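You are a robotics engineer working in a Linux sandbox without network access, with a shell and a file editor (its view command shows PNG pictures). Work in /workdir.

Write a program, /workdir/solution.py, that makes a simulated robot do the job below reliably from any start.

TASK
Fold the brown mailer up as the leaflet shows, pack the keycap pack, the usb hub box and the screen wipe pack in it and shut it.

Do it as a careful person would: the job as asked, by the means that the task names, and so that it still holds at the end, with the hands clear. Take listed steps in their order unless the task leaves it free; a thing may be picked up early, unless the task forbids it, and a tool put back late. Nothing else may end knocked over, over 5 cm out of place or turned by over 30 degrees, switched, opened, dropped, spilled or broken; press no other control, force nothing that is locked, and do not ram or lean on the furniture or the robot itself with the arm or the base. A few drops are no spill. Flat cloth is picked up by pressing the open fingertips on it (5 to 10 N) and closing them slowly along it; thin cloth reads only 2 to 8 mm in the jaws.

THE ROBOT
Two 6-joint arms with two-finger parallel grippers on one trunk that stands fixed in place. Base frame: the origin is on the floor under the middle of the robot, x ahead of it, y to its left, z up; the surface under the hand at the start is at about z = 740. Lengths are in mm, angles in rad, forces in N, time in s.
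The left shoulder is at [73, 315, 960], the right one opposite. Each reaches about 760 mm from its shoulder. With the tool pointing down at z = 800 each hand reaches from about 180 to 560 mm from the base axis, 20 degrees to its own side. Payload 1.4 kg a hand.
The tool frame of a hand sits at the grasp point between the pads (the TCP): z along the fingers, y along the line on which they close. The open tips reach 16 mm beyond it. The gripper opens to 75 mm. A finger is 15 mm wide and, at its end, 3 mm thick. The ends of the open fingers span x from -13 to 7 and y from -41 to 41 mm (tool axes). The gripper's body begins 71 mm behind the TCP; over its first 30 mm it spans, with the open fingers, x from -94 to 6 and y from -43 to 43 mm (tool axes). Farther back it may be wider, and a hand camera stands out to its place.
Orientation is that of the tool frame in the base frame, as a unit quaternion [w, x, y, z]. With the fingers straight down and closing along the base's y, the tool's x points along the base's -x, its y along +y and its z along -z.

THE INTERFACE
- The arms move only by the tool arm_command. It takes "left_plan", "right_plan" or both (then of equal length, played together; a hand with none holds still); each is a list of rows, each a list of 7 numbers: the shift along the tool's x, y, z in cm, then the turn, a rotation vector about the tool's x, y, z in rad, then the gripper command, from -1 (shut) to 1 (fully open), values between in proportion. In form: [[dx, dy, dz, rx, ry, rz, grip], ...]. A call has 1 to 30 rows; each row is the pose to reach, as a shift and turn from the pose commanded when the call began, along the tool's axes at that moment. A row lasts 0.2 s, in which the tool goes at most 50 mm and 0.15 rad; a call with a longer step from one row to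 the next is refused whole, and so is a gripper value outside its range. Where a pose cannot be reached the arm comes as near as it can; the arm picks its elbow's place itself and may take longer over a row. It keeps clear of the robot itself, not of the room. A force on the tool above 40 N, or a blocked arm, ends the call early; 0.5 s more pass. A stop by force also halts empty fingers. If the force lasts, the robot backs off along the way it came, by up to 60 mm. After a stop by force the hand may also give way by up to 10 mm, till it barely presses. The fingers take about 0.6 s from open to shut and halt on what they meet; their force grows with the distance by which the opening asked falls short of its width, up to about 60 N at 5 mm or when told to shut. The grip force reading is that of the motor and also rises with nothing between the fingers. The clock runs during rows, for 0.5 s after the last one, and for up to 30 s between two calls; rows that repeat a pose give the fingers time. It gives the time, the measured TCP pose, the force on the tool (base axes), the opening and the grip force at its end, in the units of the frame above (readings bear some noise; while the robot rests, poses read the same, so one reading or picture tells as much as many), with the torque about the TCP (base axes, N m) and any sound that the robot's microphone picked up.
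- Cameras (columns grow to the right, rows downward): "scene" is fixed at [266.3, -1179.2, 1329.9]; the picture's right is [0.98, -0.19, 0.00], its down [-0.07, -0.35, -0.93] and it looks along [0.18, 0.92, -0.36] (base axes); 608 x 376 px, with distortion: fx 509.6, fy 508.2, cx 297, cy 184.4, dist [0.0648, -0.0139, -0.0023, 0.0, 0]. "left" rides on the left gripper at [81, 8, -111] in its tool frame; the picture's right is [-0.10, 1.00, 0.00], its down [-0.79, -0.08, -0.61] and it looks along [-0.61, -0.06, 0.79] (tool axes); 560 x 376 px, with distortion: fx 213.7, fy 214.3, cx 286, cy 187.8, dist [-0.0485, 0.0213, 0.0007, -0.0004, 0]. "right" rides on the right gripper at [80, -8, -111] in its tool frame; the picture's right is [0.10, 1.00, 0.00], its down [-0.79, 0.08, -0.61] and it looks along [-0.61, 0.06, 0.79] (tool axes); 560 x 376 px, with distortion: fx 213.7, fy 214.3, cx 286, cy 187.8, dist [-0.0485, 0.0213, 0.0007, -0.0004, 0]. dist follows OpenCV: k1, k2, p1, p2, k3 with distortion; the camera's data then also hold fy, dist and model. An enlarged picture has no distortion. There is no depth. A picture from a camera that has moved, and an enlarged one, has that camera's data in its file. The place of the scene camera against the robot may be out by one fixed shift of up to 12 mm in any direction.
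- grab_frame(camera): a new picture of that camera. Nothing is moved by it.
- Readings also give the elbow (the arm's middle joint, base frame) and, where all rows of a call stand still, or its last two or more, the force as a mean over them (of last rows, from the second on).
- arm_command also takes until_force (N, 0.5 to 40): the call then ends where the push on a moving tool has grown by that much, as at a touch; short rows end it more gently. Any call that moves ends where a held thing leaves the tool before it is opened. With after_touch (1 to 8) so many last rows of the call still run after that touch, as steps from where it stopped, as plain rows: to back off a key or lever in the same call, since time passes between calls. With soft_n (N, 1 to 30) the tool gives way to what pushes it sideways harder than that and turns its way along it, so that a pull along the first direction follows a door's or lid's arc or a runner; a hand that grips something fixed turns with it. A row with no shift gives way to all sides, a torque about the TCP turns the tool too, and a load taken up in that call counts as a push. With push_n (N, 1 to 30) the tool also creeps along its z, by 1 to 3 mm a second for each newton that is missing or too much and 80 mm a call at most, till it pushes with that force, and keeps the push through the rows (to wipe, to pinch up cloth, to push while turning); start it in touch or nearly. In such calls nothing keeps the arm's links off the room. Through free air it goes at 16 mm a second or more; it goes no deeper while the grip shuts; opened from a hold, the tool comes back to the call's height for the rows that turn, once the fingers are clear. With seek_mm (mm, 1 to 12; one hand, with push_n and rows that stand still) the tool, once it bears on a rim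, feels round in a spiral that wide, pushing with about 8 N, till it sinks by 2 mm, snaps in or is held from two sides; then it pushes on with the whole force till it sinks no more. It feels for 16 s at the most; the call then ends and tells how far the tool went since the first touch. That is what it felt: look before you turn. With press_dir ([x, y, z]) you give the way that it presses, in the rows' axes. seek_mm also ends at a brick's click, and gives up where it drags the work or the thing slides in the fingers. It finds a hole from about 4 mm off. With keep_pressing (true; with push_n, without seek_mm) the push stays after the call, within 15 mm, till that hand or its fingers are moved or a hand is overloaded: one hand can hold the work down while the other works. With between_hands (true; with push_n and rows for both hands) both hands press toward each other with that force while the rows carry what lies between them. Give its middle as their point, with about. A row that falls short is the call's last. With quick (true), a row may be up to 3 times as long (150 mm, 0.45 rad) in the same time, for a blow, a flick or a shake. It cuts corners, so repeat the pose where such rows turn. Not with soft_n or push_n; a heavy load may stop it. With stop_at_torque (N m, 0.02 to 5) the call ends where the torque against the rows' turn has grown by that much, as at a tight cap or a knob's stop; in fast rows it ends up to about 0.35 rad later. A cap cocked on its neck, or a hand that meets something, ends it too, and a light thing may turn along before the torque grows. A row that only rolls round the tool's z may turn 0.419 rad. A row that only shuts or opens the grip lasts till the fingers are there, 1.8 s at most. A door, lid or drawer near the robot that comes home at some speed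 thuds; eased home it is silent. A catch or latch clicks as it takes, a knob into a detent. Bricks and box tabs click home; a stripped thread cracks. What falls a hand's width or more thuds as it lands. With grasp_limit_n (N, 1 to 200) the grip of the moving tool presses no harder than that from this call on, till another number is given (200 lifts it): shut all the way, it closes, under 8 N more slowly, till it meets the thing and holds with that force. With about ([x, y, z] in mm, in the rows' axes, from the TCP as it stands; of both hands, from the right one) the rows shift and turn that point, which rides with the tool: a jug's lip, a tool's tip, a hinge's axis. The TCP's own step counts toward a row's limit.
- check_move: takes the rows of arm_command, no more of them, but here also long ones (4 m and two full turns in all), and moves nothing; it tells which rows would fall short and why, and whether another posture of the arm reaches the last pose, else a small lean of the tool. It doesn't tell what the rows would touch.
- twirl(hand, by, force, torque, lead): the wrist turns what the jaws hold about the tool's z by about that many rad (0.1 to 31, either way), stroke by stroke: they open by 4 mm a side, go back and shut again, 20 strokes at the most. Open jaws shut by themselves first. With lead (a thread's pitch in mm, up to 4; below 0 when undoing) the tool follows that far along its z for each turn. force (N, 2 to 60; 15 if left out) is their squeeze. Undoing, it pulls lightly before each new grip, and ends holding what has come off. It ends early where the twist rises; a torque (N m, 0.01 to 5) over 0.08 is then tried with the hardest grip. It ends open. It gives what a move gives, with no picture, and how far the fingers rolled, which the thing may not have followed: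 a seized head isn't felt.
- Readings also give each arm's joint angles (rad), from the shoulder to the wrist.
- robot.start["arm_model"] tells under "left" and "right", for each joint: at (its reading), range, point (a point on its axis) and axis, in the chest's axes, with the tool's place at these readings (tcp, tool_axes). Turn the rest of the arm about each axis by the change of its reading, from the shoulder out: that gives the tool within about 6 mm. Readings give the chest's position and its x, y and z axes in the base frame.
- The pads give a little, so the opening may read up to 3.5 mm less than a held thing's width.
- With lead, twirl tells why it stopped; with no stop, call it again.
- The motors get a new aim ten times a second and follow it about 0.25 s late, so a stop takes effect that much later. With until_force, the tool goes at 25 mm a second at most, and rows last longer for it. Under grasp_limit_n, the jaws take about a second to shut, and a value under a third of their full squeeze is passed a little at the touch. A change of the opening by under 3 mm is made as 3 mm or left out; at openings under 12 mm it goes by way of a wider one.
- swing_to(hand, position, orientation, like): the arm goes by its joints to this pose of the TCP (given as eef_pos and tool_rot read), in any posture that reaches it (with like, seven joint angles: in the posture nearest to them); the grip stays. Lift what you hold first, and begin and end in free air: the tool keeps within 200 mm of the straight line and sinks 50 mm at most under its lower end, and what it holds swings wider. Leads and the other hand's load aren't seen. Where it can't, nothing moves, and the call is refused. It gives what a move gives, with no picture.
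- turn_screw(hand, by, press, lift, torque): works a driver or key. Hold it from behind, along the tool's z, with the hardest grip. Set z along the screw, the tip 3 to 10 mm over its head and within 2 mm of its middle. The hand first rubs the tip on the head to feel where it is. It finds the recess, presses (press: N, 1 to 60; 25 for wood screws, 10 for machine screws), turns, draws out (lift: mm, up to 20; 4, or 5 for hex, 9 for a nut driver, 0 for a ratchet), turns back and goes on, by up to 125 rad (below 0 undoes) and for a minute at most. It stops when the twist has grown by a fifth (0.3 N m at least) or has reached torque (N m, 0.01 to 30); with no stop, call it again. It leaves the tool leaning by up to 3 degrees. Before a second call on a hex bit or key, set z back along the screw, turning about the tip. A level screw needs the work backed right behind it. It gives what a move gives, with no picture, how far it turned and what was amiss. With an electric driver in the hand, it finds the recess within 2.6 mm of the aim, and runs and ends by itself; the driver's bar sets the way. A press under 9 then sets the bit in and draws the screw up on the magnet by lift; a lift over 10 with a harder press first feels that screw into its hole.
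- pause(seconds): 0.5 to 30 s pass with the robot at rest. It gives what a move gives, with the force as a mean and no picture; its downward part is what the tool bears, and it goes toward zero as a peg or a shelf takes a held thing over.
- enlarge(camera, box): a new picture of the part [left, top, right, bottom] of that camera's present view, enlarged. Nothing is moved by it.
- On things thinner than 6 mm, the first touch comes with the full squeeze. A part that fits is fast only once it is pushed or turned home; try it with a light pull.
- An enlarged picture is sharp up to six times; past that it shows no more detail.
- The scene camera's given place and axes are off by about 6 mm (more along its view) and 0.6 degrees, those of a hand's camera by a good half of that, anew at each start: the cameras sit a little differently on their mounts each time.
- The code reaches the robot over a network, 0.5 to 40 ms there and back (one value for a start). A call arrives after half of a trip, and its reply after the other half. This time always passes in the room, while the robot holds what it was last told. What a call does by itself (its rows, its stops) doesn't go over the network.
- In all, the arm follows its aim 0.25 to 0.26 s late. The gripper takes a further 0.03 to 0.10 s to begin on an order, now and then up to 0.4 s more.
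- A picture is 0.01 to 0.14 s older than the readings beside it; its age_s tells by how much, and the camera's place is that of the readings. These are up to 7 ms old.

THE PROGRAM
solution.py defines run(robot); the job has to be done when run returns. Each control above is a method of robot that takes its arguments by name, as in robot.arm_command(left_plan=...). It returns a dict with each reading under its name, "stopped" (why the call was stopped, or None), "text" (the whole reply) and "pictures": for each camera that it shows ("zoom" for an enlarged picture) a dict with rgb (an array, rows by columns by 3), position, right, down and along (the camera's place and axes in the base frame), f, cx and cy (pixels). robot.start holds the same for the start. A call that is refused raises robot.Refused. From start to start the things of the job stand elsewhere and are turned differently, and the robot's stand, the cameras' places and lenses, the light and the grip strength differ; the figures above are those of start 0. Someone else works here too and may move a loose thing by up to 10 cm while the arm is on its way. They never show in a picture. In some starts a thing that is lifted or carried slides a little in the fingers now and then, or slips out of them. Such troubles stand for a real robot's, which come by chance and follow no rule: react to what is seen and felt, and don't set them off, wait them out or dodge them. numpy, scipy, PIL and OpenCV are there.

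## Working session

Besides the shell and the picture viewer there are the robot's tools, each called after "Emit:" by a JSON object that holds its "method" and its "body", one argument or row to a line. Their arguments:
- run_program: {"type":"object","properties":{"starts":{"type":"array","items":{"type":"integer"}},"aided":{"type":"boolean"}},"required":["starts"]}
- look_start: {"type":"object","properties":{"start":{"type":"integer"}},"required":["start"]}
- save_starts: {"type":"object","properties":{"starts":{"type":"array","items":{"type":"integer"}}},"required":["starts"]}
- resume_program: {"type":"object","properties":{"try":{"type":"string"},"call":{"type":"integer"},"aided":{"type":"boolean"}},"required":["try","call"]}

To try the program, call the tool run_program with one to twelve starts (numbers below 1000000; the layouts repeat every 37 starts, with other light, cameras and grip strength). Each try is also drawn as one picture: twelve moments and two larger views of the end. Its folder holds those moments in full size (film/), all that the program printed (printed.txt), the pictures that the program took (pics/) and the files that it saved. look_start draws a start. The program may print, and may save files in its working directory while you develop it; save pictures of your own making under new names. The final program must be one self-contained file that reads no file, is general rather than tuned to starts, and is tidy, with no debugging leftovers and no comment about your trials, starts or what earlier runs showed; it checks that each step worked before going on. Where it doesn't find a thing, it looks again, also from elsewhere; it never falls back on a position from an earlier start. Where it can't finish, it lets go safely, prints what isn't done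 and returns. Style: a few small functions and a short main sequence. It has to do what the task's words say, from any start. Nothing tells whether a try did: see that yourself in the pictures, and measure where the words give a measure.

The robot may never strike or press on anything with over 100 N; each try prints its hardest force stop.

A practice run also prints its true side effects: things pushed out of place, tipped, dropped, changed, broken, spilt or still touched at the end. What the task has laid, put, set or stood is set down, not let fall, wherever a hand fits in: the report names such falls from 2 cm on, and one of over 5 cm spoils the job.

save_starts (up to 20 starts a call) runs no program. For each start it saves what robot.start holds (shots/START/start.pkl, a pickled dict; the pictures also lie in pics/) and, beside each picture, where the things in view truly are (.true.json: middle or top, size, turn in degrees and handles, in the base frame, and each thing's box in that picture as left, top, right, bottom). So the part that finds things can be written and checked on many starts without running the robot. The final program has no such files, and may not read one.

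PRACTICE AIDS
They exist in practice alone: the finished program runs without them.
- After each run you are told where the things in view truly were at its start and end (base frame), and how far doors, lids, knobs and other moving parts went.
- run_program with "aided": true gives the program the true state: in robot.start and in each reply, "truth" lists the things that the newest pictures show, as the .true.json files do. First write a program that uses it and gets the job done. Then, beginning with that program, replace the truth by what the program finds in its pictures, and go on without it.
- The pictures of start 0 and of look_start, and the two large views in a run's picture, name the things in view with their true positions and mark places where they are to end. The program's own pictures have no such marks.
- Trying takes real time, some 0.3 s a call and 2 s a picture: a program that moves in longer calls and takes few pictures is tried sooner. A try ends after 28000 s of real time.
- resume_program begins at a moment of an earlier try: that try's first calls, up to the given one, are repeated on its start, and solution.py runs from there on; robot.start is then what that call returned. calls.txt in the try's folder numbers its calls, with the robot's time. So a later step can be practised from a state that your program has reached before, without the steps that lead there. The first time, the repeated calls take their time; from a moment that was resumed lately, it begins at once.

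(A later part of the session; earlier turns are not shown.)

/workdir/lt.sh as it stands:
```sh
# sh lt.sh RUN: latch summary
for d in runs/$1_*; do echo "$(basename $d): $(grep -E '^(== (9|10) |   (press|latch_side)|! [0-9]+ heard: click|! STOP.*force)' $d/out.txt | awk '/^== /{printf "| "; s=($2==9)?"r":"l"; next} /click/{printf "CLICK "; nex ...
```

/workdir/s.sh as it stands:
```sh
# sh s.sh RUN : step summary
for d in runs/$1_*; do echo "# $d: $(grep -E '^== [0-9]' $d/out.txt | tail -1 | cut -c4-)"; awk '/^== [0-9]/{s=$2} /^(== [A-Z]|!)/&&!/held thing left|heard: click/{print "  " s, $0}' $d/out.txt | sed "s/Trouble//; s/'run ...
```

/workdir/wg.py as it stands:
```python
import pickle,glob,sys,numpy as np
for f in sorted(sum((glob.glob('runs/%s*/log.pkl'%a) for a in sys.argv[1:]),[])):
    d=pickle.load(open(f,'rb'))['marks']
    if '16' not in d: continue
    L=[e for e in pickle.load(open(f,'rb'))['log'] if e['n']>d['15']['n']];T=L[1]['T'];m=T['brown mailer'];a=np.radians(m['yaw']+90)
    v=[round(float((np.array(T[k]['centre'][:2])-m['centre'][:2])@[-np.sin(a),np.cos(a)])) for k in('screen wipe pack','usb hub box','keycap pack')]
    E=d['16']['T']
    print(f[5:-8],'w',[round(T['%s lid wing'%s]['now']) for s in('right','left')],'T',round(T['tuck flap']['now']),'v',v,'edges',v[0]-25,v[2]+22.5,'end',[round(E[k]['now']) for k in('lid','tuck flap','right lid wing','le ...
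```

Emit:
{"method": "run_program", "body": {
  "starts": [18,19,21,23,24,29,5,9],
  "aided": true
}}

```text
start 18: the program ran to its end; ended at 1154 s after 650 calls; force stops 0; side effects: none; picture: runs/100_start18/film.png
truly, at the start (base frame, mm): brown mailer middle [319.0, 189.0, 741.0], turned -122.0 degrees; keycap pack middle [248.0, 448.0, 749.0], turned -40.0 degrees; brown mailer inside top [322.0, 187.0, 743.0], turned -122.0 degrees; usb hub box middle [339.0, 442.0, 749.0], turned -83.0 degrees; screen wipe pack middle [420.0, -283.0, 748.0], turned -122.0 degrees; brown mailer right wall top middle [234.0, 53.0, 741.0], turned to 0.0 degrees (shut 90.0, open 0.0); brown mailer right inner wall middle [216.0, 24.0, 741.0], turned to 0.0 degrees (shut 90.0, open 0.0); brown mailer right outer wall middle [253.0, 83.0, 741.0], turned to -0.0 degrees (shut 90.0, open 0.0); brown mailer right back ear middle [331.0, 46.0, 741.0], turned to 0.0 degrees (shut 90.0, open 0.0); brown mailer left front ear middle [306.0, 332.0, 741.0], turned to -0.0 degrees (shut 90.0, open 0.0); brown mailer front wall middle [244.0, 235.0, 741.0], turned to 0.0 degrees (shut 90.0, open 0.0); brown mailer right front ear middle [184.0, 137.0, 741.0], turned to -0.0 degrees (shut 90.0, open 0.0); brown mailer right lid wing middle [411.0, 7.0, 741.0], turned to 0.0 degrees (shut 90.0, open 0.0); brown mailer back wall middle [393.0, 142.0, 741.0], turned to -0.0 degrees (shut 90.0, open 0.0); brown mailer left outer wall middle [385.0, 295.0, 741.0], turned to -0.0 degrees (shut 90.0, open 0.0); brown mailer left wall top middle [403.0, 325.0, 741.0], turned to 0.0 degrees (shut 90.0, open 0.0)
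truly, at the end (base frame, mm): brown mailer middle [376.0, 2.0, 741.0], turned -93.0 degrees; brown mailer right wall top middle [371.0, -88.0, 805.0], turned to 88.8 degrees (shut 90.0, open 0.0); brown mailer left wall top middle [380.0, 92.0, 804.0], turned to 90.9 degrees (shut 90.0, open 0.0); brown mailer right outer wall middle [371.0, -91.0, 773.0], turned to 89.6 degrees (shut 90.0, open 0.0); brown mailer left outer wall middle [380.0, 96.0, 773.0], turned to 89.6 degrees (shut 90.0, open 0.0); brown mailer right inner wall middle [371.0, -84.0, 774.0], turned to 90.6 degrees (shut 90.0, open 0.0); brown mailer left inner wall middle [380.0, 88.0, 773.0], turned to 88.4 degrees (shut 90.0, open 0.0); brown mailer lid middle [376.0, 2.0, 802.0], turned to 91.5 degrees (shut 90.0, open 0.0); brown mailer front wall middle [319.0, 5.0, 773.0], turned to 89.4 degrees (shut 90.0, open 0.0); leaflet middle [692.0, -253.0, 873.0], turned -90.0 degrees
truly, parts that move: brown mailer right wall top turns from 90 (shut) to 0 (open) degrees: 0 at the start, -0.3 to 90 on the way, 88.8 at the end; brown mailer right inner wall turns from 90 (shut) to 0 (open) degrees: 0 at the start, 0 to 102.2 on the way, 90.6 at the end; brown mailer right outer wall turns from 90 (shut) to 0 (open) degrees: -0 at the start, -0 to 90.4 on the way, 89.6 at the end; brown mailer right back ear turns from 90 (shut) to 0 (open) degrees: 0 at the start, -14.9 to 146.6 on the way, 89.5 at the end; brown mailer left front ear turns from 90 (shut) to 0 (open) degrees: -0 at the start, -13.1 to 146.6 on the way, 89.5 at the end; brown mailer front wall turns from 90 (shut) to 0 (open) degrees: 0 at the start, 0 to 141.2 on the way, 89.4 at the end; brown mailer right front ear turns from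 90 (shut) to 0 (open) degrees: -0 at the start, -13.1 to 145.3 on the way, 89.5 at the end; brown mailer right lid wing turns from 90 (shut) to 0 (open) degrees: 0 at the start, -1.1 to 166.6 on the way, 92.6 at the end

start 19: the program ran to its end; ended at 1081 s after 594 calls; force stops 0; side effects: none; picture: runs/100_start19/film.png
truly, at the start (base frame, mm): brown mailer middle [456.0, 152.0, 741.0], turned -70.0 degrees; keycap pack middle [347.0, 487.0, 749.0], turned -76.0 degrees; brown mailer inside top [460.0, 153.0, 743.0], turned -70.0 degrees; usb hub box middle [501.0, 441.0, 749.0], turned -42.0 degrees; screen wipe pack middle [380.0, -176.0, 748.0], turned 103.0 degrees; brown mailer left front ear middle [335.0, 230.0, 741.0], turned to -0.0 degrees (shut 90.0, open 0.0); brown mailer left inner wall middle [389.0, 334.0, 741.0], turned to 0.0 degrees (shut 90.0, open 0.0); brown mailer left wall top middle [401.0, 302.0, 741.0], turned to 0.0 degrees (shut 90.0, open 0.0); brown mailer left outer wall middle [413.0, 269.0, 741.0], turned to -0.0 degrees (shut 90.0, open 0.0); brown mailer right front ear middle [414.0, 14.0, 741.0], turned to -0.0 degrees (shut 90.0, open 0.0); brown mailer front wall middle [374.0, 121.0, 741.0], turned to 0.0 degrees (shut 90.0, open 0.0); brown mailer left back ear middle [498.0, 289.0, 741.0], turned to 0.0 degrees (shut 90.0, open 0.0); brown mailer right outer wall middle [499.0, 34.0, 741.0], turned to -0.0 degrees (shut 90.0, open 0.0); brown mailer right wall top middle [511.0, 1.0, 741.0], turned to 0.0 degrees (shut 90.0, open 0.0); brown mailer right inner wall middle [523.0, -31.0, 741.0], turned to 0.0 degrees (shut 90.0, open 0.0); brown mailer back wall middle [539.0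, 182.0, 741.0], turned to -0.0 degrees (shut 90.0, open 0.0)
truly, at the end (base frame, mm): brown mailer middle [411.0, 9.0, 741.0], turned -88.0 degrees; brown mailer right wall top middle [414.0, -81.0, 805.0], turned to 90.1 degrees (shut 90.0, open 0.0); brown mailer left wall top middle [408.0, 99.0, 805.0], turned to 89.8 degrees (shut 90.0, open 0.0); brown mailer right outer wall middle [414.0, -85.0, 773.0], turned to 89.6 degrees (shut 90.0, open 0.0); brown mailer left outer wall middle [408.0, 102.0, 773.0], turned to 89.6 degrees (shut 90.0, open 0.0); brown mailer right inner wall middle [414.0, -78.0, 774.0], turned to 89.3 degrees (shut 90.0, open 0.0); brown mailer left inner wall middle [408.0, 95.0, 774.0], turned to 89.5 degrees (shut 90.0, open 0.0); brown mailer lid middle [412.0, 9.0, 802.0], turned to 91.5 degrees (shut 90.0, open 0.0); brown mailer front wall middle [354.0, 7.0, 773.0], turned to 89.4 degrees (shut 90.0, open 0.0); leaflet middle [777.0, -283.0, 873.0], turned -74.0 degrees
truly, parts that move: brown mailer left front ear turns from 90 (shut) to 0 (open) degrees: -0 at the start, -13.2 to 144.8 on the way, 89.5 at the end; brown mailer left inner wall turns from 90 (shut) to 0 (open) degrees: 0 at the start, 0 to 106.3 on the way, 89.5 at the end; brown mailer left wall top turns from 90 (shut) to 0 (open) degrees: 0 at the start, 0 to 90.6 on the way, 89.8 at the end; brown mailer left outer wall turns from 90 (shut) to 0 (open) degrees: -0 at the start, -0 to 90.4 on the way, 89.6 at the end; brown mailer right front ear turns from 90 (shut) to 0 (open) degrees: -0 at the start, -13.2 to 144.1 on the way, 89.5 at the end; brown mailer front wall turns from 90 (shut) to 0 (open) degrees: 0 at the start, 0 to 141.3 on the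 way, 89.4 at the end; brown mailer left back ear turns from 90 (shut) to 0 (open) degrees: 0 at the start, -14.1 to 146.2 on the way, 89.5 at the end; brown mailer right outer wall turns from 90 (shut) to 0 (open) degrees: -0 at the start, -0.2 to 90.4 on the way, 89.6 at the end

start 21: the program ran to its end; ended at 1181 s after 655 calls; force stops 0; side effects: none; picture: runs/100_start21/film.png
truly, at the start (base frame, mm): brown mailer middle [394.0, -56.0, 741.0], turned -103.0 degrees; keycap pack middle [418.0, 252.0, 749.0], turned -151.0 degrees; brown mailer inside top [398.0, -57.0, 743.0], turned -103.0 degrees; usb hub box middle [517.0, 360.0, 749.0], turned -142.0 degrees; screen wipe pack middle [378.0, -433.0, 748.0], turned 152.0 degrees; brown mailer left inner wall middle [436.0, 133.0, 741.0], turned to 0.0 degrees (shut 90.0, open 0.0); brown mailer left front ear middle [334.0, 75.0, 741.0], turned to -0.0 degrees (shut 90.0, open 0.0); brown mailer left wall top middle [429.0, 100.0, 741.0], turned to 0.0 degrees (shut 90.0, open 0.0); brown mailer left outer wall middle [421.0, 66.0, 741.0], turned to -0.0 degrees (shut 90.0, open 0.0); brown mailer right front ear middle [284.0, -149.0, 741.0], turned to -0.0 degrees (shut 90.0, open 0.0); brown mailer front wall middle [308.0, -37.0, 741.0], turned to 0.0 degrees (shut 90.0, open 0.0); brown mailer right outer wall middle [366.0, -178.0, 741.0], turned to -0.0 degrees (shut 90.0, open 0.0); brown mailer right wall top middle [359.0, -212.0, 741.0], turned to 0.0 degrees (shut 90.0, open 0.0); brown mailer right inner wall middle [351.0, -245.0, 741.0], turned to 0.0 degrees (shut 90.0, open 0.0); brown mailer right back ear middle [453.0, -187.0, 741.0], turned to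 0.0 degrees (shut 90.0, open 0.0); brown mailer left back ear middle [504.0, 37.0, 741.0], turned to 0.0 degrees (shut 90.0, open 0.0)
truly, at the end (base frame, mm): brown mailer middle [395.0, -2.0, 741.0], turned -88.0 degrees; keycap pack middle [394.0, 55.0, 752.0], turned -178.0 degrees; brown mailer left wall top middle [393.0, 88.0, 805.0], turned to 89.2 degrees (shut 90.0, open 0.0); brown mailer right wall top middle [398.0, -92.0, 805.0], turned to 89.7 degrees (shut 90.0, open 0.0); brown mailer left outer wall middle [393.0, 91.0, 773.0], turned to 89.6 degrees (shut 90.0, open 0.0); brown mailer right outer wall middle [398.0, -96.0, 773.0], turned to 89.6 degrees (shut 90.0, open 0.0); brown mailer left inner wall middle [393.0, 84.0, 774.0], turned to 90.1 degrees (shut 90.0, open 0.0); brown mailer right inner wall middle [398.0, -89.0, 774.0], turned to 89.6 degrees (shut 90.0, open 0.0); brown mailer right lid wing middle [399.0, -83.0, 779.0], turned to 92.4 degrees (shut 90.0, open 0.0); brown mailer lid middle [396.0, -2.0, 802.0], turned to 91.5 degrees (shut 90.0, open 0.0); brown mailer tuck flap middle [342.0, -4.0, 772.0], turned to 88.1 degrees (shut 90.0, open 0.0); brown mailer front wall middle [339.0, -4.0, 773.0], turned to 89.5 degrees (shut 90.0, open 0.0); brown mailer back wall middle [451.0, 0.0, 773.0], turned to 90.9 degrees (shut 90.0, open 0.0); leaflet middle [718.0, -408.0, 873.0], turned -93.0 degrees
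truly, parts that move: brown mailer left inner wall turns from 90 (shut) to 0 (open) degrees: 0 at the start, 0 to 106.2 on the way, 90.1 at the end; brown mailer left front ear turns from 90 (shut) to 0 (open) degrees: -0 at the start, -10.8 to 143.8 on the way, 89.5 at the end; brown mailer left wall top turns from 90 (shut) to 0 (open) degrees: 0 at the start, 0 to 89.8 on the way, 89.2 at the end; brown mailer left outer wall turns from 90 (shut) to 0 (open) degrees: -0 at the start, -0.1 to 90.4 on the way, 89.6 at the end; brown mailer right front ear turns from 90 (shut) to 0 (open) degrees: -0 at the start, -10.8 to 143.3 on the way, 89.5 at the end; brown mailer front wall turns from 90 (shut) to 0 (open) degrees: 0 at the start, 0 to 140.1 on the way, 89.5 at the end; brown mailer right outer wall turns from 90 (shut) to 0 (open) degrees: -0 at the start, -0.1 to 90.4 on the way, 89.6 at the end; brown mailer right wall top turns from 90 (shut) to 0 (open) degrees: 0 at the start, -0.3 to 90.5 on the way, 89.7 at the end

start 23: the program ran to its end; ended at 1208 s after 690 calls; force stops 0; side effects: none; picture: runs/100_start23/film.png
truly, at the start (base frame, mm): brown mailer middle [244.0, 30.0, 741.0], turned -92.0 degrees; keycap pack middle [443.0, 276.0, 749.0], turned 10.0 degrees; brown mailer inside top [248.0, 30.0, 743.0], turned -92.0 degrees; usb hub box middle [230.0, 393.0, 749.0], turned 49.0 degrees; screen wipe pack middle [319.0, -311.0, 748.0], turned 65.0 degrees; brown mailer right outer wall middle [241.0, -95.0, 741.0], turned to -0.0 degrees (shut 90.0, open 0.0); brown mailer right back ear middle [327.0, -88.0, 741.0], turned to 0.0 degrees (shut 90.0, open 0.0); brown mailer back wall middle [332.0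, 27.0, 741.0], turned to -0.0 degrees (shut 90.0, open 0.0); brown mailer right wall top middle [239.0, -130.0, 741.0], turned to 0.0 degrees (shut 90.0, open 0.0); brown mailer right front ear middle [154.0, -82.0, 741.0], turned to -0.0 degrees (shut 90.0, open 0.0); brown mailer front wall middle [157.0, 33.0, 741.0], turned to -0.0 degrees (shut 90.0, open 0.0); brown mailer right inner wall middle [238.0, -164.0, 741.0], turned to 0.0 degrees (shut 90.0, open 0.0); brown mailer right lid wing middle [416.0, -81.0, 741.0], turned to 0.0 degrees (shut 90.0, open 0.0); brown mailer left wall top middle [249.0, 190.0, 741.0], turned to 0.0 degrees (shut 90.0, open 0.0); brown mailer lid middle [419.0, 25.0, 741.0], turned to -0.0 degrees (shut 90.0, open 0.0); brown mailer left outer wall middle [248.0, 155.0, 741.0], turned to -0.0 degrees (shut 90.0, open 0.0)
truly, at the end (base frame, mm): brown mailer middle [378.0, -3.0, 741.0], turned -90.0 degrees; keycap pack middle [381.0, 55.0, 752.0], turned 3.0 degrees; brown mailer inside top [382.0, -3.0, 743.0], turned -90.0 degrees; brown mailer left wall top middle [378.0, 87.0, 805.0], turned to 90.4 degrees (shut 90.0, open 0.0); brown mailer right wall top middle [379.0, -93.0, 805.0], turned to 89.0 degrees (shut 90.0, open 0.0); brown mailer left outer wall middle [378.0, 91.0, 773.0], turned to 89.6 degrees (shut 90.0, open 0.0); brown mailer left front ear middle [346.0, 87.0, 772.0], turned to 89.5 degrees (shut 90.0, open 0.0); brown mailer right outer wall middle [379.0, -96.0, 773.0], turned to 89.6 degrees (shut 90.0, open 0.0); brown mailer left lid wing middle [379.0, 80.0, 779.0], turned to 89.1 degrees (shut 90.0, open 0.0); brown mailer right front ear middle [347.0, -93.0, 772.0], turned to 89.5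 degrees (shut 90.0, open 0.0); brown mailer left inner wall middle [378.0, 84.0, 773.0], turned to 89.0 degrees (shut 90.0, open 0.0); brown mailer right lid wing middle [380.0, -85.0, 779.0], turned to 90.5 degrees (shut 90.0, open 0.0); brown mailer right inner wall middle [379.0, -89.0, 774.0], turned to 90.3 degrees (shut 90.0, open 0.0); brown mailer left back ear middle [409.0, 88.0, 771.0], turned to 89.5 degrees (shut 90.0, open 0.0); brown mailer right back ear middle [410.0, -93.0, 771.0], turned to 89.5 degrees (shut 90.0, open 0.0); brown mailer lid middle [379.0, -3.0, 802.0], turned to 91.4 degrees (shut 90.0, open 0.0)
truly, parts that move: brown mailer right outer wall turns from 90 (shut) to 0 (open) degrees: -0 at the start, -0.1 to 90.4 on the way, 89.6 at the end; brown mailer right back ear turns from 90 (shut) to 0 (open) degrees: 0 at the start, -14.3 to 140.6 on the way, 89.5 at the end; brown mailer back wall turns from 90 (shut) to 0 (open) degrees: -0 at the start, -0 to 91.1 on the way, 91.1 at the end; brown mailer right wall top turns from 90 (shut) to 0 (open) degrees: 0 at the start, -0.3 to 90.4 on the way, 89 at the end; brown mailer right front ear turns from 90 (shut) to 0 (open) degrees: -0 at the start, -10 to 145.2 on the way, 89.5 at the end; brown mailer front wall turns from 90 (shut) to 0 (open) degrees: -0 at the start, -0 to 139.7 on the way, 89.3 at the end; brown mailer right inner wall turns from 90 (shut) to 0 (open) degrees: 0 at the start, 0 to 108.9 on the way, 90.3 at the end; brown mailer right lid wing turns from 90 (shut) to 0 (open) degrees: 0 at the start, -1.9 to 166.4 on the way, 90.5 at the end

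start 24: the program ran to its end; ended at 1195 s after 642 calls; force stops 0; side effects: none; picture: runs/100_start24/film.png
truly, at the start (base frame, mm): brown mailer middle [408.0, 74.0, 741.0], turned -57.0 degrees; keycap pack middle [245.0, 457.0, 749.0], turned -69.0 degrees; brown mailer inside top [412.0, 76.0, 743.0], turned -57.0 degrees; usb hub box middle [414.0, 381.0, 749.0], turned 176.0 degrees; screen wipe pack middle [265.0, -221.0, 748.0], turned -48.0 degrees; brown mailer front wall middle [335.0, 27.0, 741.0], turned to 0.0 degrees (shut 90.0, open 0.0); brown mailer left inner wall middle [303.0, 237.0, 741.0], turned to 0.0 degrees (shut 90.0, open 0.0); brown mailer left wall top middle [322.0, 209.0, 741.0], turned to 0.0 degrees (shut 90.0, open 0.0); brown mailer right front ear middle [398.0, -69.0, 741.0], turned to -0.0 degrees (shut 90.0, open 0.0); brown mailer left outer wall middle [341.0, 179.0, 741.0], turned to -0.0 degrees (shut 90.0, open 0.0); brown mailer left front ear middle [273.0, 124.0, 741.0], turned to -0.0 degrees (shut 90.0, open 0.0); brown mailer left back ear middle [419.0, 218.0, 741.0], turned to 0.0 degrees (shut 90.0, open 0.0); brown mailer right outer wall middle [476.0, -31.0, 741.0], turned to -0.0 degrees (shut 90.0, open 0.0); brown mailer right wall top middle [495.0, -60.0, 741.0], turned to 0.0 degrees (shut 90.0, open 0.0); brown mailer left lid wing middle [498.0, 257.0, 741.0], turned to 0.0 degrees (shut 90.0, open 0.0); brown mailer right inner wall middle [514.0, -89.0, 741.0], turned to 0.0 degrees (shut 90.0, open 0.0)
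truly, at the end (base frame, mm): brown mailer middle [402.0, -3.0, 741.0], turned -89.0 degrees; brown mailer right wall top middle [403.0, -94.0, 805.0], turned to 89.9 degrees (shut 90.0, open 0.0); brown mailer left wall top middle [401.0, 87.0, 805.0], turned to 89.5 degrees (shut 90.0, open 0.0); brown mailer right outer wall middle [403.0, -97.0, 773.0], turned to 89.6 degrees (shut 90.0, open 0.0); brown mailer left outer wall middle [401.0, 90.0, 773.0], turned to 89.6 degrees (shut 90.0, open 0.0); brown mailer right inner wall middle [403.0, -90.0, 774.0], turned to 89.5 degrees (shut 90.0, open 0.0); brown mailer left inner wall middle [401.0, 83.0, 774.0], turned to 89.9 degrees (shut 90.0, open 0.0); brown mailer lid middle [403.0, -3.0, 802.0], turned to 91.5 degrees (shut 90.0, open 0.0); brown mailer front wall middle [345.0, -4.0, 773.0], turned to 89.5 degrees (shut 90.0, open 0.0); leaflet middle [700.0, -203.0, 873.0], turned -109.0 degrees
truly, parts that move: brown mailer front wall turns from 90 (shut) to 0 (open) degrees: 0 at the start, 0 to 141.4 on the way, 89.5 at the end; brown mailer left inner wall turns from 90 (shut) to 0 (open) degrees: 0 at the start, 0 to 109.5 on the way, 89.9 at the end; brown mailer left wall top turns from 90 (shut) to 0 (open) degrees: 0 at the start, 0 to 90.7 on the way, 89.5 at the end; brown mailer right front ear turns from 90 (shut) to 0 (open) degrees: -0 at the start, -13.6 to 145.3 on the way, 89.5 at the end; brown mailer left outer wall turns from 90 (shut) to 0 (open) degrees: -0 at the start, -0 to 90.4 on the way, 89.6 at the end; brown mailer left front ear turns from 90 (shut) to 0 (open) degrees: -0 at the start, -13.6 to 147.4 on the way, 89.5 at the end; brown mailer left back ear turns from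 90 (shut) to 0 (open) degrees: 0 at the start, -13.6 to 158.1 on the way, 89.5 at the end; brown mailer right outer wall turns from 90 (shut) to 0 (open) degrees: -0 at the start, -0.1 to 90.4 on the way, 89.6 at the end

start 29: the program ran to its end; ended at 1128 s after 612 calls; force stops 0; side effects: none; picture: runs/100_start29/film.png
truly, at the start (base frame, mm): brown mailer middle [474.0, -75.0, 741.0], turned -52.0 degrees; keycap pack middle [514.0, 391.0, 749.0], turned 54.0 degrees; brown mailer inside top [477.0, -73.0, 743.0], turned -52.0 degrees; usb hub box middle [442.0, 264.0, 749.0], turned 109.0 degrees; screen wipe pack middle [421.0, -374.0, 748.0], turned 60.0 degrees; brown mailer left front ear middle [335.0, -37.0, 741.0], turned to -0.0 degrees (shut 90.0, open 0.0); brown mailer front wall middle [405.0, -129.0, 741.0], turned to 0.0 degrees (shut 90.0, open 0.0); brown mailer left outer wall middle [398.0, 24.0, 741.0], turned to -0.0 degrees (shut 90.0, open 0.0); headphones middle [400.0, 800.0, 1037.0], turned 80.0 degrees; brown mailer left wall top middle [376.0, 51.0, 741.0], turned to 0.0 degrees (shut 90.0, open 0.0); brown mailer right front ear middle [476.0, -219.0, 741.0], turned to -0.0 degrees (shut 90.0, open 0.0); brown mailer left inner wall middle [355.0, 78.0, 741.0], turned to 0.0 degrees (shut 90.0, open 0.0); brown mailer right outer wall middle [551.0, -174.0, 741.0], turned to -0.0 degrees (shut 90.0, open 0.0); brown mailer left back ear middle [472.0, 69.0, 741.0], turned to 0.0 degrees (shut 90.0, open 0.0); brown mailer back wall middle [544.0, -21.0, 741.0], turned to -0.0 degrees (shut 90.0, open 0.0); brown mailer right wall top middle [572.0, -201.0, 741.0], turned to 0.0 degrees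 (shut 90.0, open 0.0)
truly, at the end (base frame, mm): brown mailer middle [383.0, -6.0, 741.0], turned -92.0 degrees; brown mailer left wall top middle [386.0, 84.0, 805.0], turned to 90.2 degrees (shut 90.0, open 0.0); brown mailer right wall top middle [381.0, -96.0, 805.0], turned to 88.5 degrees (shut 90.0, open 0.0); brown mailer left outer wall middle [386.0, 88.0, 773.0], turned to 89.6 degrees (shut 90.0, open 0.0); brown mailer right outer wall middle [381.0, -99.0, 773.0], turned to 89.6 degrees (shut 90.0, open 0.0); brown mailer left inner wall middle [386.0, 80.0, 774.0], turned to 89.1 degrees (shut 90.0, open 0.0); brown mailer right inner wall middle [381.0, -92.0, 774.0], turned to 90.9 degrees (shut 90.0, open 0.0); brown mailer lid middle [384.0, -6.0, 802.0], turned to 91.5 degrees (shut 90.0, open 0.0); brown mailer front wall middle [327.0, -4.0, 773.0], turned to 89.4 degrees (shut 90.0, open 0.0)
truly, parts that move: brown mailer left front ear turns from 90 (shut) to 0 (open) degrees: -0 at the start, -14.1 to 143.6 on the way, 89.5 at the end; brown mailer front wall turns from 90 (shut) to 0 (open) degrees: 0 at the start, 0 to 141.7 on the way, 89.4 at the end; brown mailer left outer wall turns from 90 (shut) to 0 (open) degrees: -0 at the start, -0.1 to 90.4 on the way, 89.6 at the end; brown mailer left wall top turns from 90 (shut) to 0 (open) degrees: 0 at the start, 0 to 91.3 on the way, 90.2 at the end; brown mailer right front ear turns from 90 (shut) to 0 (open) degrees: -0 at the start, -14.1 to 141.1 on the way, 89.5 at the end; brown mailer left inner wall turns from 90 (shut) to 0 (open) degrees: 0 at the start, 0 to 110 on the way, 89.1 at the end; brown mailer right outer wall turns from 90 (shut) to 0 (open) degrees: -0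 at the start, -0.1 to 90.4 on the way, 89.6 at the end; brown mailer left back ear turns from 90 (shut) to 0 (open) degrees: 0 at the start, -19.9 to 146 on the way, 89.5 at the end

start 5: the program ran to its end; ended at 1073 s after 584 calls; force stops 0; side effects: none; picture: runs/100_start5/film.png
truly, at the start (base frame, mm): brown mailer middle [318.0, 34.0, 741.0], turned -76.0 degrees; keycap pack middle [299.0, 450.0, 749.0], turned 86.0 degrees; brown mailer inside top [322.0, 35.0, 743.0], turned -76.0 degrees; usb hub box middle [481.0, 305.0, 749.0], turned -106.0 degrees; screen wipe pack middle [330.0, -261.0, 748.0], turned -169.0 degrees; brown mailer left inner wall middle [270.0, 222.0, 741.0], turned to 0.0 degrees (shut 90.0, open 0.0); brown mailer left wall top middle [278.0, 189.0, 741.0], turned to 0.0 degrees (shut 90.0, open 0.0); brown mailer left outer wall middle [287.0, 155.0, 741.0], turned to -0.0 degrees (shut 90.0, open 0.0); brown mailer left back ear middle [373.0, 167.0, 741.0], turned to 0.0 degrees (shut 90.0, open 0.0); brown mailer left front ear middle [205.0, 124.0, 741.0], turned to -0.0 degrees (shut 90.0, open 0.0); brown mailer right front ear middle [262.0, -99.0, 741.0], turned to -0.0 degrees (shut 90.0, open 0.0); brown mailer left lid wing middle [461.0, 179.0, 741.0], turned to 0.0 degrees (shut 90.0, open 0.0); brown mailer right outer wall middle [349.0, -87.0, 741.0], turned to -0.0 degrees (shut 90.0, open 0.0); brown mailer front wall middle [233.0, 12.0, 741.0], turned to 0.0 degrees (shut 90.0, open 0.0); brown mailer right wall top middle [357.0, -121.0, 741.0], turned to 0.0 degrees (shut 90.0, open 0.0); brown mailer right inner wall middle [366.0, -154.0, 741.0], turned to 0.0 degrees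 (shut 90.0, open 0.0)
truly, at the end (base frame, mm): brown mailer middle [392.0, 6.0, 741.0], turned -90.0 degrees; brown mailer right wall top middle [393.0, -85.0, 805.0], turned to 89.7 degrees (shut 90.0, open 0.0); brown mailer left wall top middle [392.0, 96.0, 804.0], turned to 90.5 degrees (shut 90.0, open 0.0); brown mailer right outer wall middle [393.0, -88.0, 773.0], turned to 89.6 degrees (shut 90.0, open 0.0); brown mailer left outer wall middle [392.0, 99.0, 773.0], turned to 89.6 degrees (shut 90.0, open 0.0); brown mailer right inner wall middle [393.0, -81.0, 774.0], turned to 89.7 degrees (shut 90.0, open 0.0); brown mailer left inner wall middle [392.0, 92.0, 773.0], turned to 88.8 degrees (shut 90.0, open 0.0); brown mailer lid middle [393.0, 6.0, 802.0], turned to 91.5 degrees (shut 90.0, open 0.0); brown mailer front wall middle [336.0, 5.0, 773.0], turned to 89.5 degrees (shut 90.0, open 0.0); brown mailer back wall middle [448.0, 6.0, 773.0], turned to 90.9 degrees (shut 90.0, open 0.0); leaflet middle [700.0, -289.0, 873.0], turned -76.0 degrees
truly, parts that move: brown mailer left inner wall turns from 90 (shut) to 0 (open) degrees: 0 at the start, 0 to 101.4 on the way, 88.8 at the end; brown mailer left wall top turns from 90 (shut) to 0 (open) degrees: 0 at the start, 0 to 91.3 on the way, 90.5 at the end; brown mailer left outer wall turns from 90 (shut) to 0 (open) degrees: -0 at the start, -0 to 90.4 on the way, 89.6 at the end; brown mailer left back ear turns from 90 (shut) to 0 (open) degrees: 0 at the start, -17.5 to 144.1 on the way, 89.5 at the end; brown mailer left front ear turns from 90 (shut) to 0 (open) degrees: -0 at the start, -12.4 to 144.2 on the way, 89.5 at the end; brown mailer right front ear turns from 90 (shut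) to 0 (open) degrees: -0 at the start, -12.4 to 140.6 on the way, 89.5 at the end; brown mailer left lid wing turns from 90 (shut) to 0 (open) degrees: 0 at the start, -0.2 to 164.9 on the way, 91.3 at the end; brown mailer right outer wall turns from 90 (shut) to 0 (open) degrees: -0 at the start, -0.2 to 90.4 on the way, 89.6 at the end

start 9: the program ran to its end; ended at 1124 s after 621 calls; force stops 0; side effects: none; picture: runs/100_start9/film.png
truly, at the start (base frame, mm): brown mailer middle [347.0, -132.0, 741.0], turned -69.0 degrees; keycap pack middle [342.0, 213.0, 749.0], turned -80.0 degrees; brown mailer inside top [351.0, -130.0, 743.0], turned -69.0 degrees; usb hub box middle [554.0, 131.0, 749.0], turned 38.0 degrees; screen wipe pack middle [299.0, -442.0, 748.0], turned 63.0 degrees; brown mailer left inner wall middle [278.0, 50.0, 741.0], turned to 0.0 degrees (shut 90.0, open 0.0); brown mailer left wall top middle [290.0, 18.0, 741.0], turned to 0.0 degrees (shut 90.0, open 0.0); brown mailer left outer wall middle [303.0, -15.0, 741.0], turned to -0.0 degrees (shut 90.0, open 0.0); brown mailer left front ear middle [225.0, -55.0, 741.0], turned to -0.0 degrees (shut 90.0, open 0.0); brown mailer left back ear middle [387.0, 7.0, 741.0], turned to 0.0 degrees (shut 90.0, open 0.0); brown mailer right front ear middle [307.0, -270.0, 741.0], turned to -0.0 degrees (shut 90.0, open 0.0); brown mailer right outer wall middle [392.0, -249.0, 741.0], turned to -0.0 degrees (shut 90.0, open 0.0); brown mailer front wall middle [265.0, -163.0, 741.0], turned to 0.0 degrees (shut 90.0, open 0.0); brown mailer right wall top middle [404.0, -281.0, 741.0], turned to 0.0 degrees (shut 90.0, open 0.0); brown mailer right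 inner wall middle [416.0, -313.0, 741.0], turned to 0.0 degrees (shut 90.0, open 0.0); brown mailer left lid wing middle [473.0, 29.0, 741.0], turned to 0.0 degrees (shut 90.0, open 0.0)
truly, at the end (base frame, mm): brown mailer middle [401.0, -10.0, 741.0], turned -88.0 degrees; brown mailer right wall top middle [404.0, -100.0, 805.0], turned to 90.0 degrees (shut 90.0, open 0.0); brown mailer left wall top middle [398.0, 80.0, 804.0], turned to 90.5 degrees (shut 90.0, open 0.0); brown mailer right outer wall middle [404.0, -103.0, 773.0], turned to 89.6 degrees (shut 90.0, open 0.0); brown mailer left outer wall middle [398.0, 84.0, 773.0], turned to 89.6 degrees (shut 90.0, open 0.0); brown mailer right inner wall middle [404.0, -96.0, 774.0], turned to 89.4 degrees (shut 90.0, open 0.0); brown mailer left inner wall middle [398.0, 76.0, 773.0], turned to 88.8 degrees (shut 90.0, open 0.0); brown mailer lid middle [402.0, -10.0, 802.0], turned to 91.5 degrees (shut 90.0, open 0.0); brown mailer front wall middle [344.0, -12.0, 773.0], turned to 89.5 degrees (shut 90.0, open 0.0); leaflet middle [760.0, -307.0, 873.0], turned -96.0 degrees
truly, parts that move: brown mailer left inner wall turns from 90 (shut) to 0 (open) degrees: 0 at the start, 0 to 99.7 on the way, 88.8 at the end; brown mailer left wall top turns from 90 (shut) to 0 (open) degrees: 0 at the start, 0 to 91.2 on the way, 90.5 at the end; brown mailer left outer wall turns from 90 (shut) to 0 (open) degrees: -0 at the start, -0 to 90.4 on the way, 89.6 at the end; brown mailer left front ear turns from 90 (shut) to 0 (open) degrees: -0 at the start, -14.7 to 144.1 on the way, 89.5 at the end; brown mailer left back ear turns from 90 (shut) to 0 (open) degrees: 0 at the start, -14.1 to 143.7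 on the way, 89.5 at the end; brown mailer right front ear turns from 90 (shut) to 0 (open) degrees: -0 at the start, -14.7 to 143.3 on the way, 89.5 at the end; brown mailer right outer wall turns from 90 (shut) to 0 (open) degrees: -0 at the start, -0.1 to 90.4 on the way, 89.6 at the end; brown mailer front wall turns from 90 (shut) to 0 (open) degrees: 0 at the start, 0 to 142 on the way, 89.5 at the end
```

```bash
cd /workdir; sh s.sh 100; sh lt.sh 100; python3 wg.py 100
```

```text
# runs/100_start18: 15 shut the lid call 616 t=1096
 1   15 END call 650 t=1154
# runs/100_start19: 15 shut the lid call 560 t=1022
 1   15 END call 594 t=1081
# runs/100_start21: 15 shut the lid call 555 t=1000
 2   15 RETRY (the lid stands open) [shut:1358]
 1   15 END call 655 t=1180
# runs/100_start23: 15 shut the lid call 656 t=1149
 1   4 ! 114 right hand out of reach, : row 2 (row 2: the arm would meet the robots body; short by 7.0 mm and 0.017 rad)
 1   4 RETRY (a move fell short) [raise_back:1043, __enter__:141, holding:714]
 1   4 ! 116 right hand out of reach, : row 1 (row 1: the arm would meet the robots body; short by 95.0 mm and 0.314 rad)
 1   4 ! 145 right hand out of reach, : row 2 (row 2: the arm would meet the robots body; short by 16.0 mm and 0.052 rad)
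 1   4 RETRY (a move fell short) [raise_back:1043, __enter__:141, holding:714]
 1   4 ! 147 right hand out of reach, : row 1 (row 1: the arm would meet the robots body; short by 98.0 mm and 0.314 rad)
 1   15 END call 690 t=1208
# runs/100_start24: 15 shut the lid call 608 t=1135
 1   15 END call 642 t=1195
# runs/100_start29: 15 shut the lid call 578 t=1067
 1   15 END call 612 t=1128
# runs/100_start5: 15 shut the lid call 550 t=1013
 1   15 END call 584 t=1073
# runs/100_start9: 15 shut the lid call 587 t=1064
 1   15 END call 621 t=1124
100_start18: | 71/173.6 CLICK 81/180.3 90/180.4 90/180.4 90/180.4 90/180.4 89/179.3 | 71/173.2 CLICK 80/180.4 92/180.2 92/180.2 92/180.4 92/180.4 91/179.3 
100_start19: | 70/178.6 72/180.1 CLICK 91/180.4 91/180.2 91/180.4 91/180.4 90/179.3 | 72/173.4 74/180.2 CLICK 90/180.4 90/180.4 91/180.4 91/180.4 90/179.4 
100_start21: | 71/174.4 73/180.1 CLICK 87/180.1 90/180.5 90/180.4 90/180.4 90/179.3 | 70/174.0 74/180.2 CLICK 90/180.4 90/180.4 90/180.4 90/180.4 89/179.3 
100_start23: | 71/174.3 71/180.1 80/179.2 CLICK 81/179.2 90/180.4 90/180.3 89/179.4 | 71/172.5 74/180.2 CLICK 87/179.3 89/179.4 91/180.4 91/180.4 90/179.3 
100_start24: | CLICK 90/180.4 91/180.4 90/179.7 90/179.7 91/180.2 90/179.9 90/179.3 | 70/174.2 70/180.0 CLICK 90/180.4 91/180.4 90/179.7 90/179.7 90/179.4 
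100_start29: | 73/172.7 69/178.6 70/178.5 70/178.4 CLICK 81/180.4 81/180.4 89/180.4 89/180.4 90/180.4 90/180.4 89/179.3 | 72/172.2 70/180.1 70/178.6 70/178.5 CLICK 82/180.4 86/180.4 91/180.3 91/180.3 91/180.4 91/180.4 90/179.4 
100_start5: | 71/174.2 72/180.2 CLICK 83/179.3 84/179.3 90/180.1 90/180.1 90/179.4 | CLICK 90/179.6 91/180.4 91/179.4 91/179.4 91/179.4 91/179.4 91/179.3 
100_start9: | 70/178.6 72/180.1 CLICK 88/180.4 90/180.4 91/180.4 91/180.4 90/179.4 | CLICK 90/180.4 91/180.5 91/180.4 91/180.4 91/180.3 91/180.3 91/179.4 
100_start18 w [93, 92] T 59 v [-46, -1, 54] edges -71 76.5 end [92, 88, 93, 92, 89, 91]
100_start19 w [92, 94] T 60 v [-48, -4, 49] edges -73 71.5 end [92, 88, 92, 94, 90, 90]
100_start21 w [92, 90] T 65 v [-46, -2, 58] edges -71 80.5 end [92, 88, 92, 90, 90, 89]
100_start23 w [90, 90] T 63 v [-46, -2, 58] edges -71 80.5 end [91, 88, 90, 89, 89, 90]
100_start24 w [91, 90] T 64 v [-47, -2, 53] edges -72 75.5 end [92, 88, 91, 90, 90, 90]
100_start29 w [90, 92] T 65 v [-47, -2, 52] edges -72 74.5 end [92, 88, 90, 92, 88, 90]
100_start5 w [91, 91] T 63 v [-48, -3, 50] edges -73 72.5 end [92, 88, 91, 91, 90, 90]
100_start9 w [92, 92] T 62 v [-45, 0, 56] edges -70 78.5 end [92, 88, 92, 92, 90, 90]
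```

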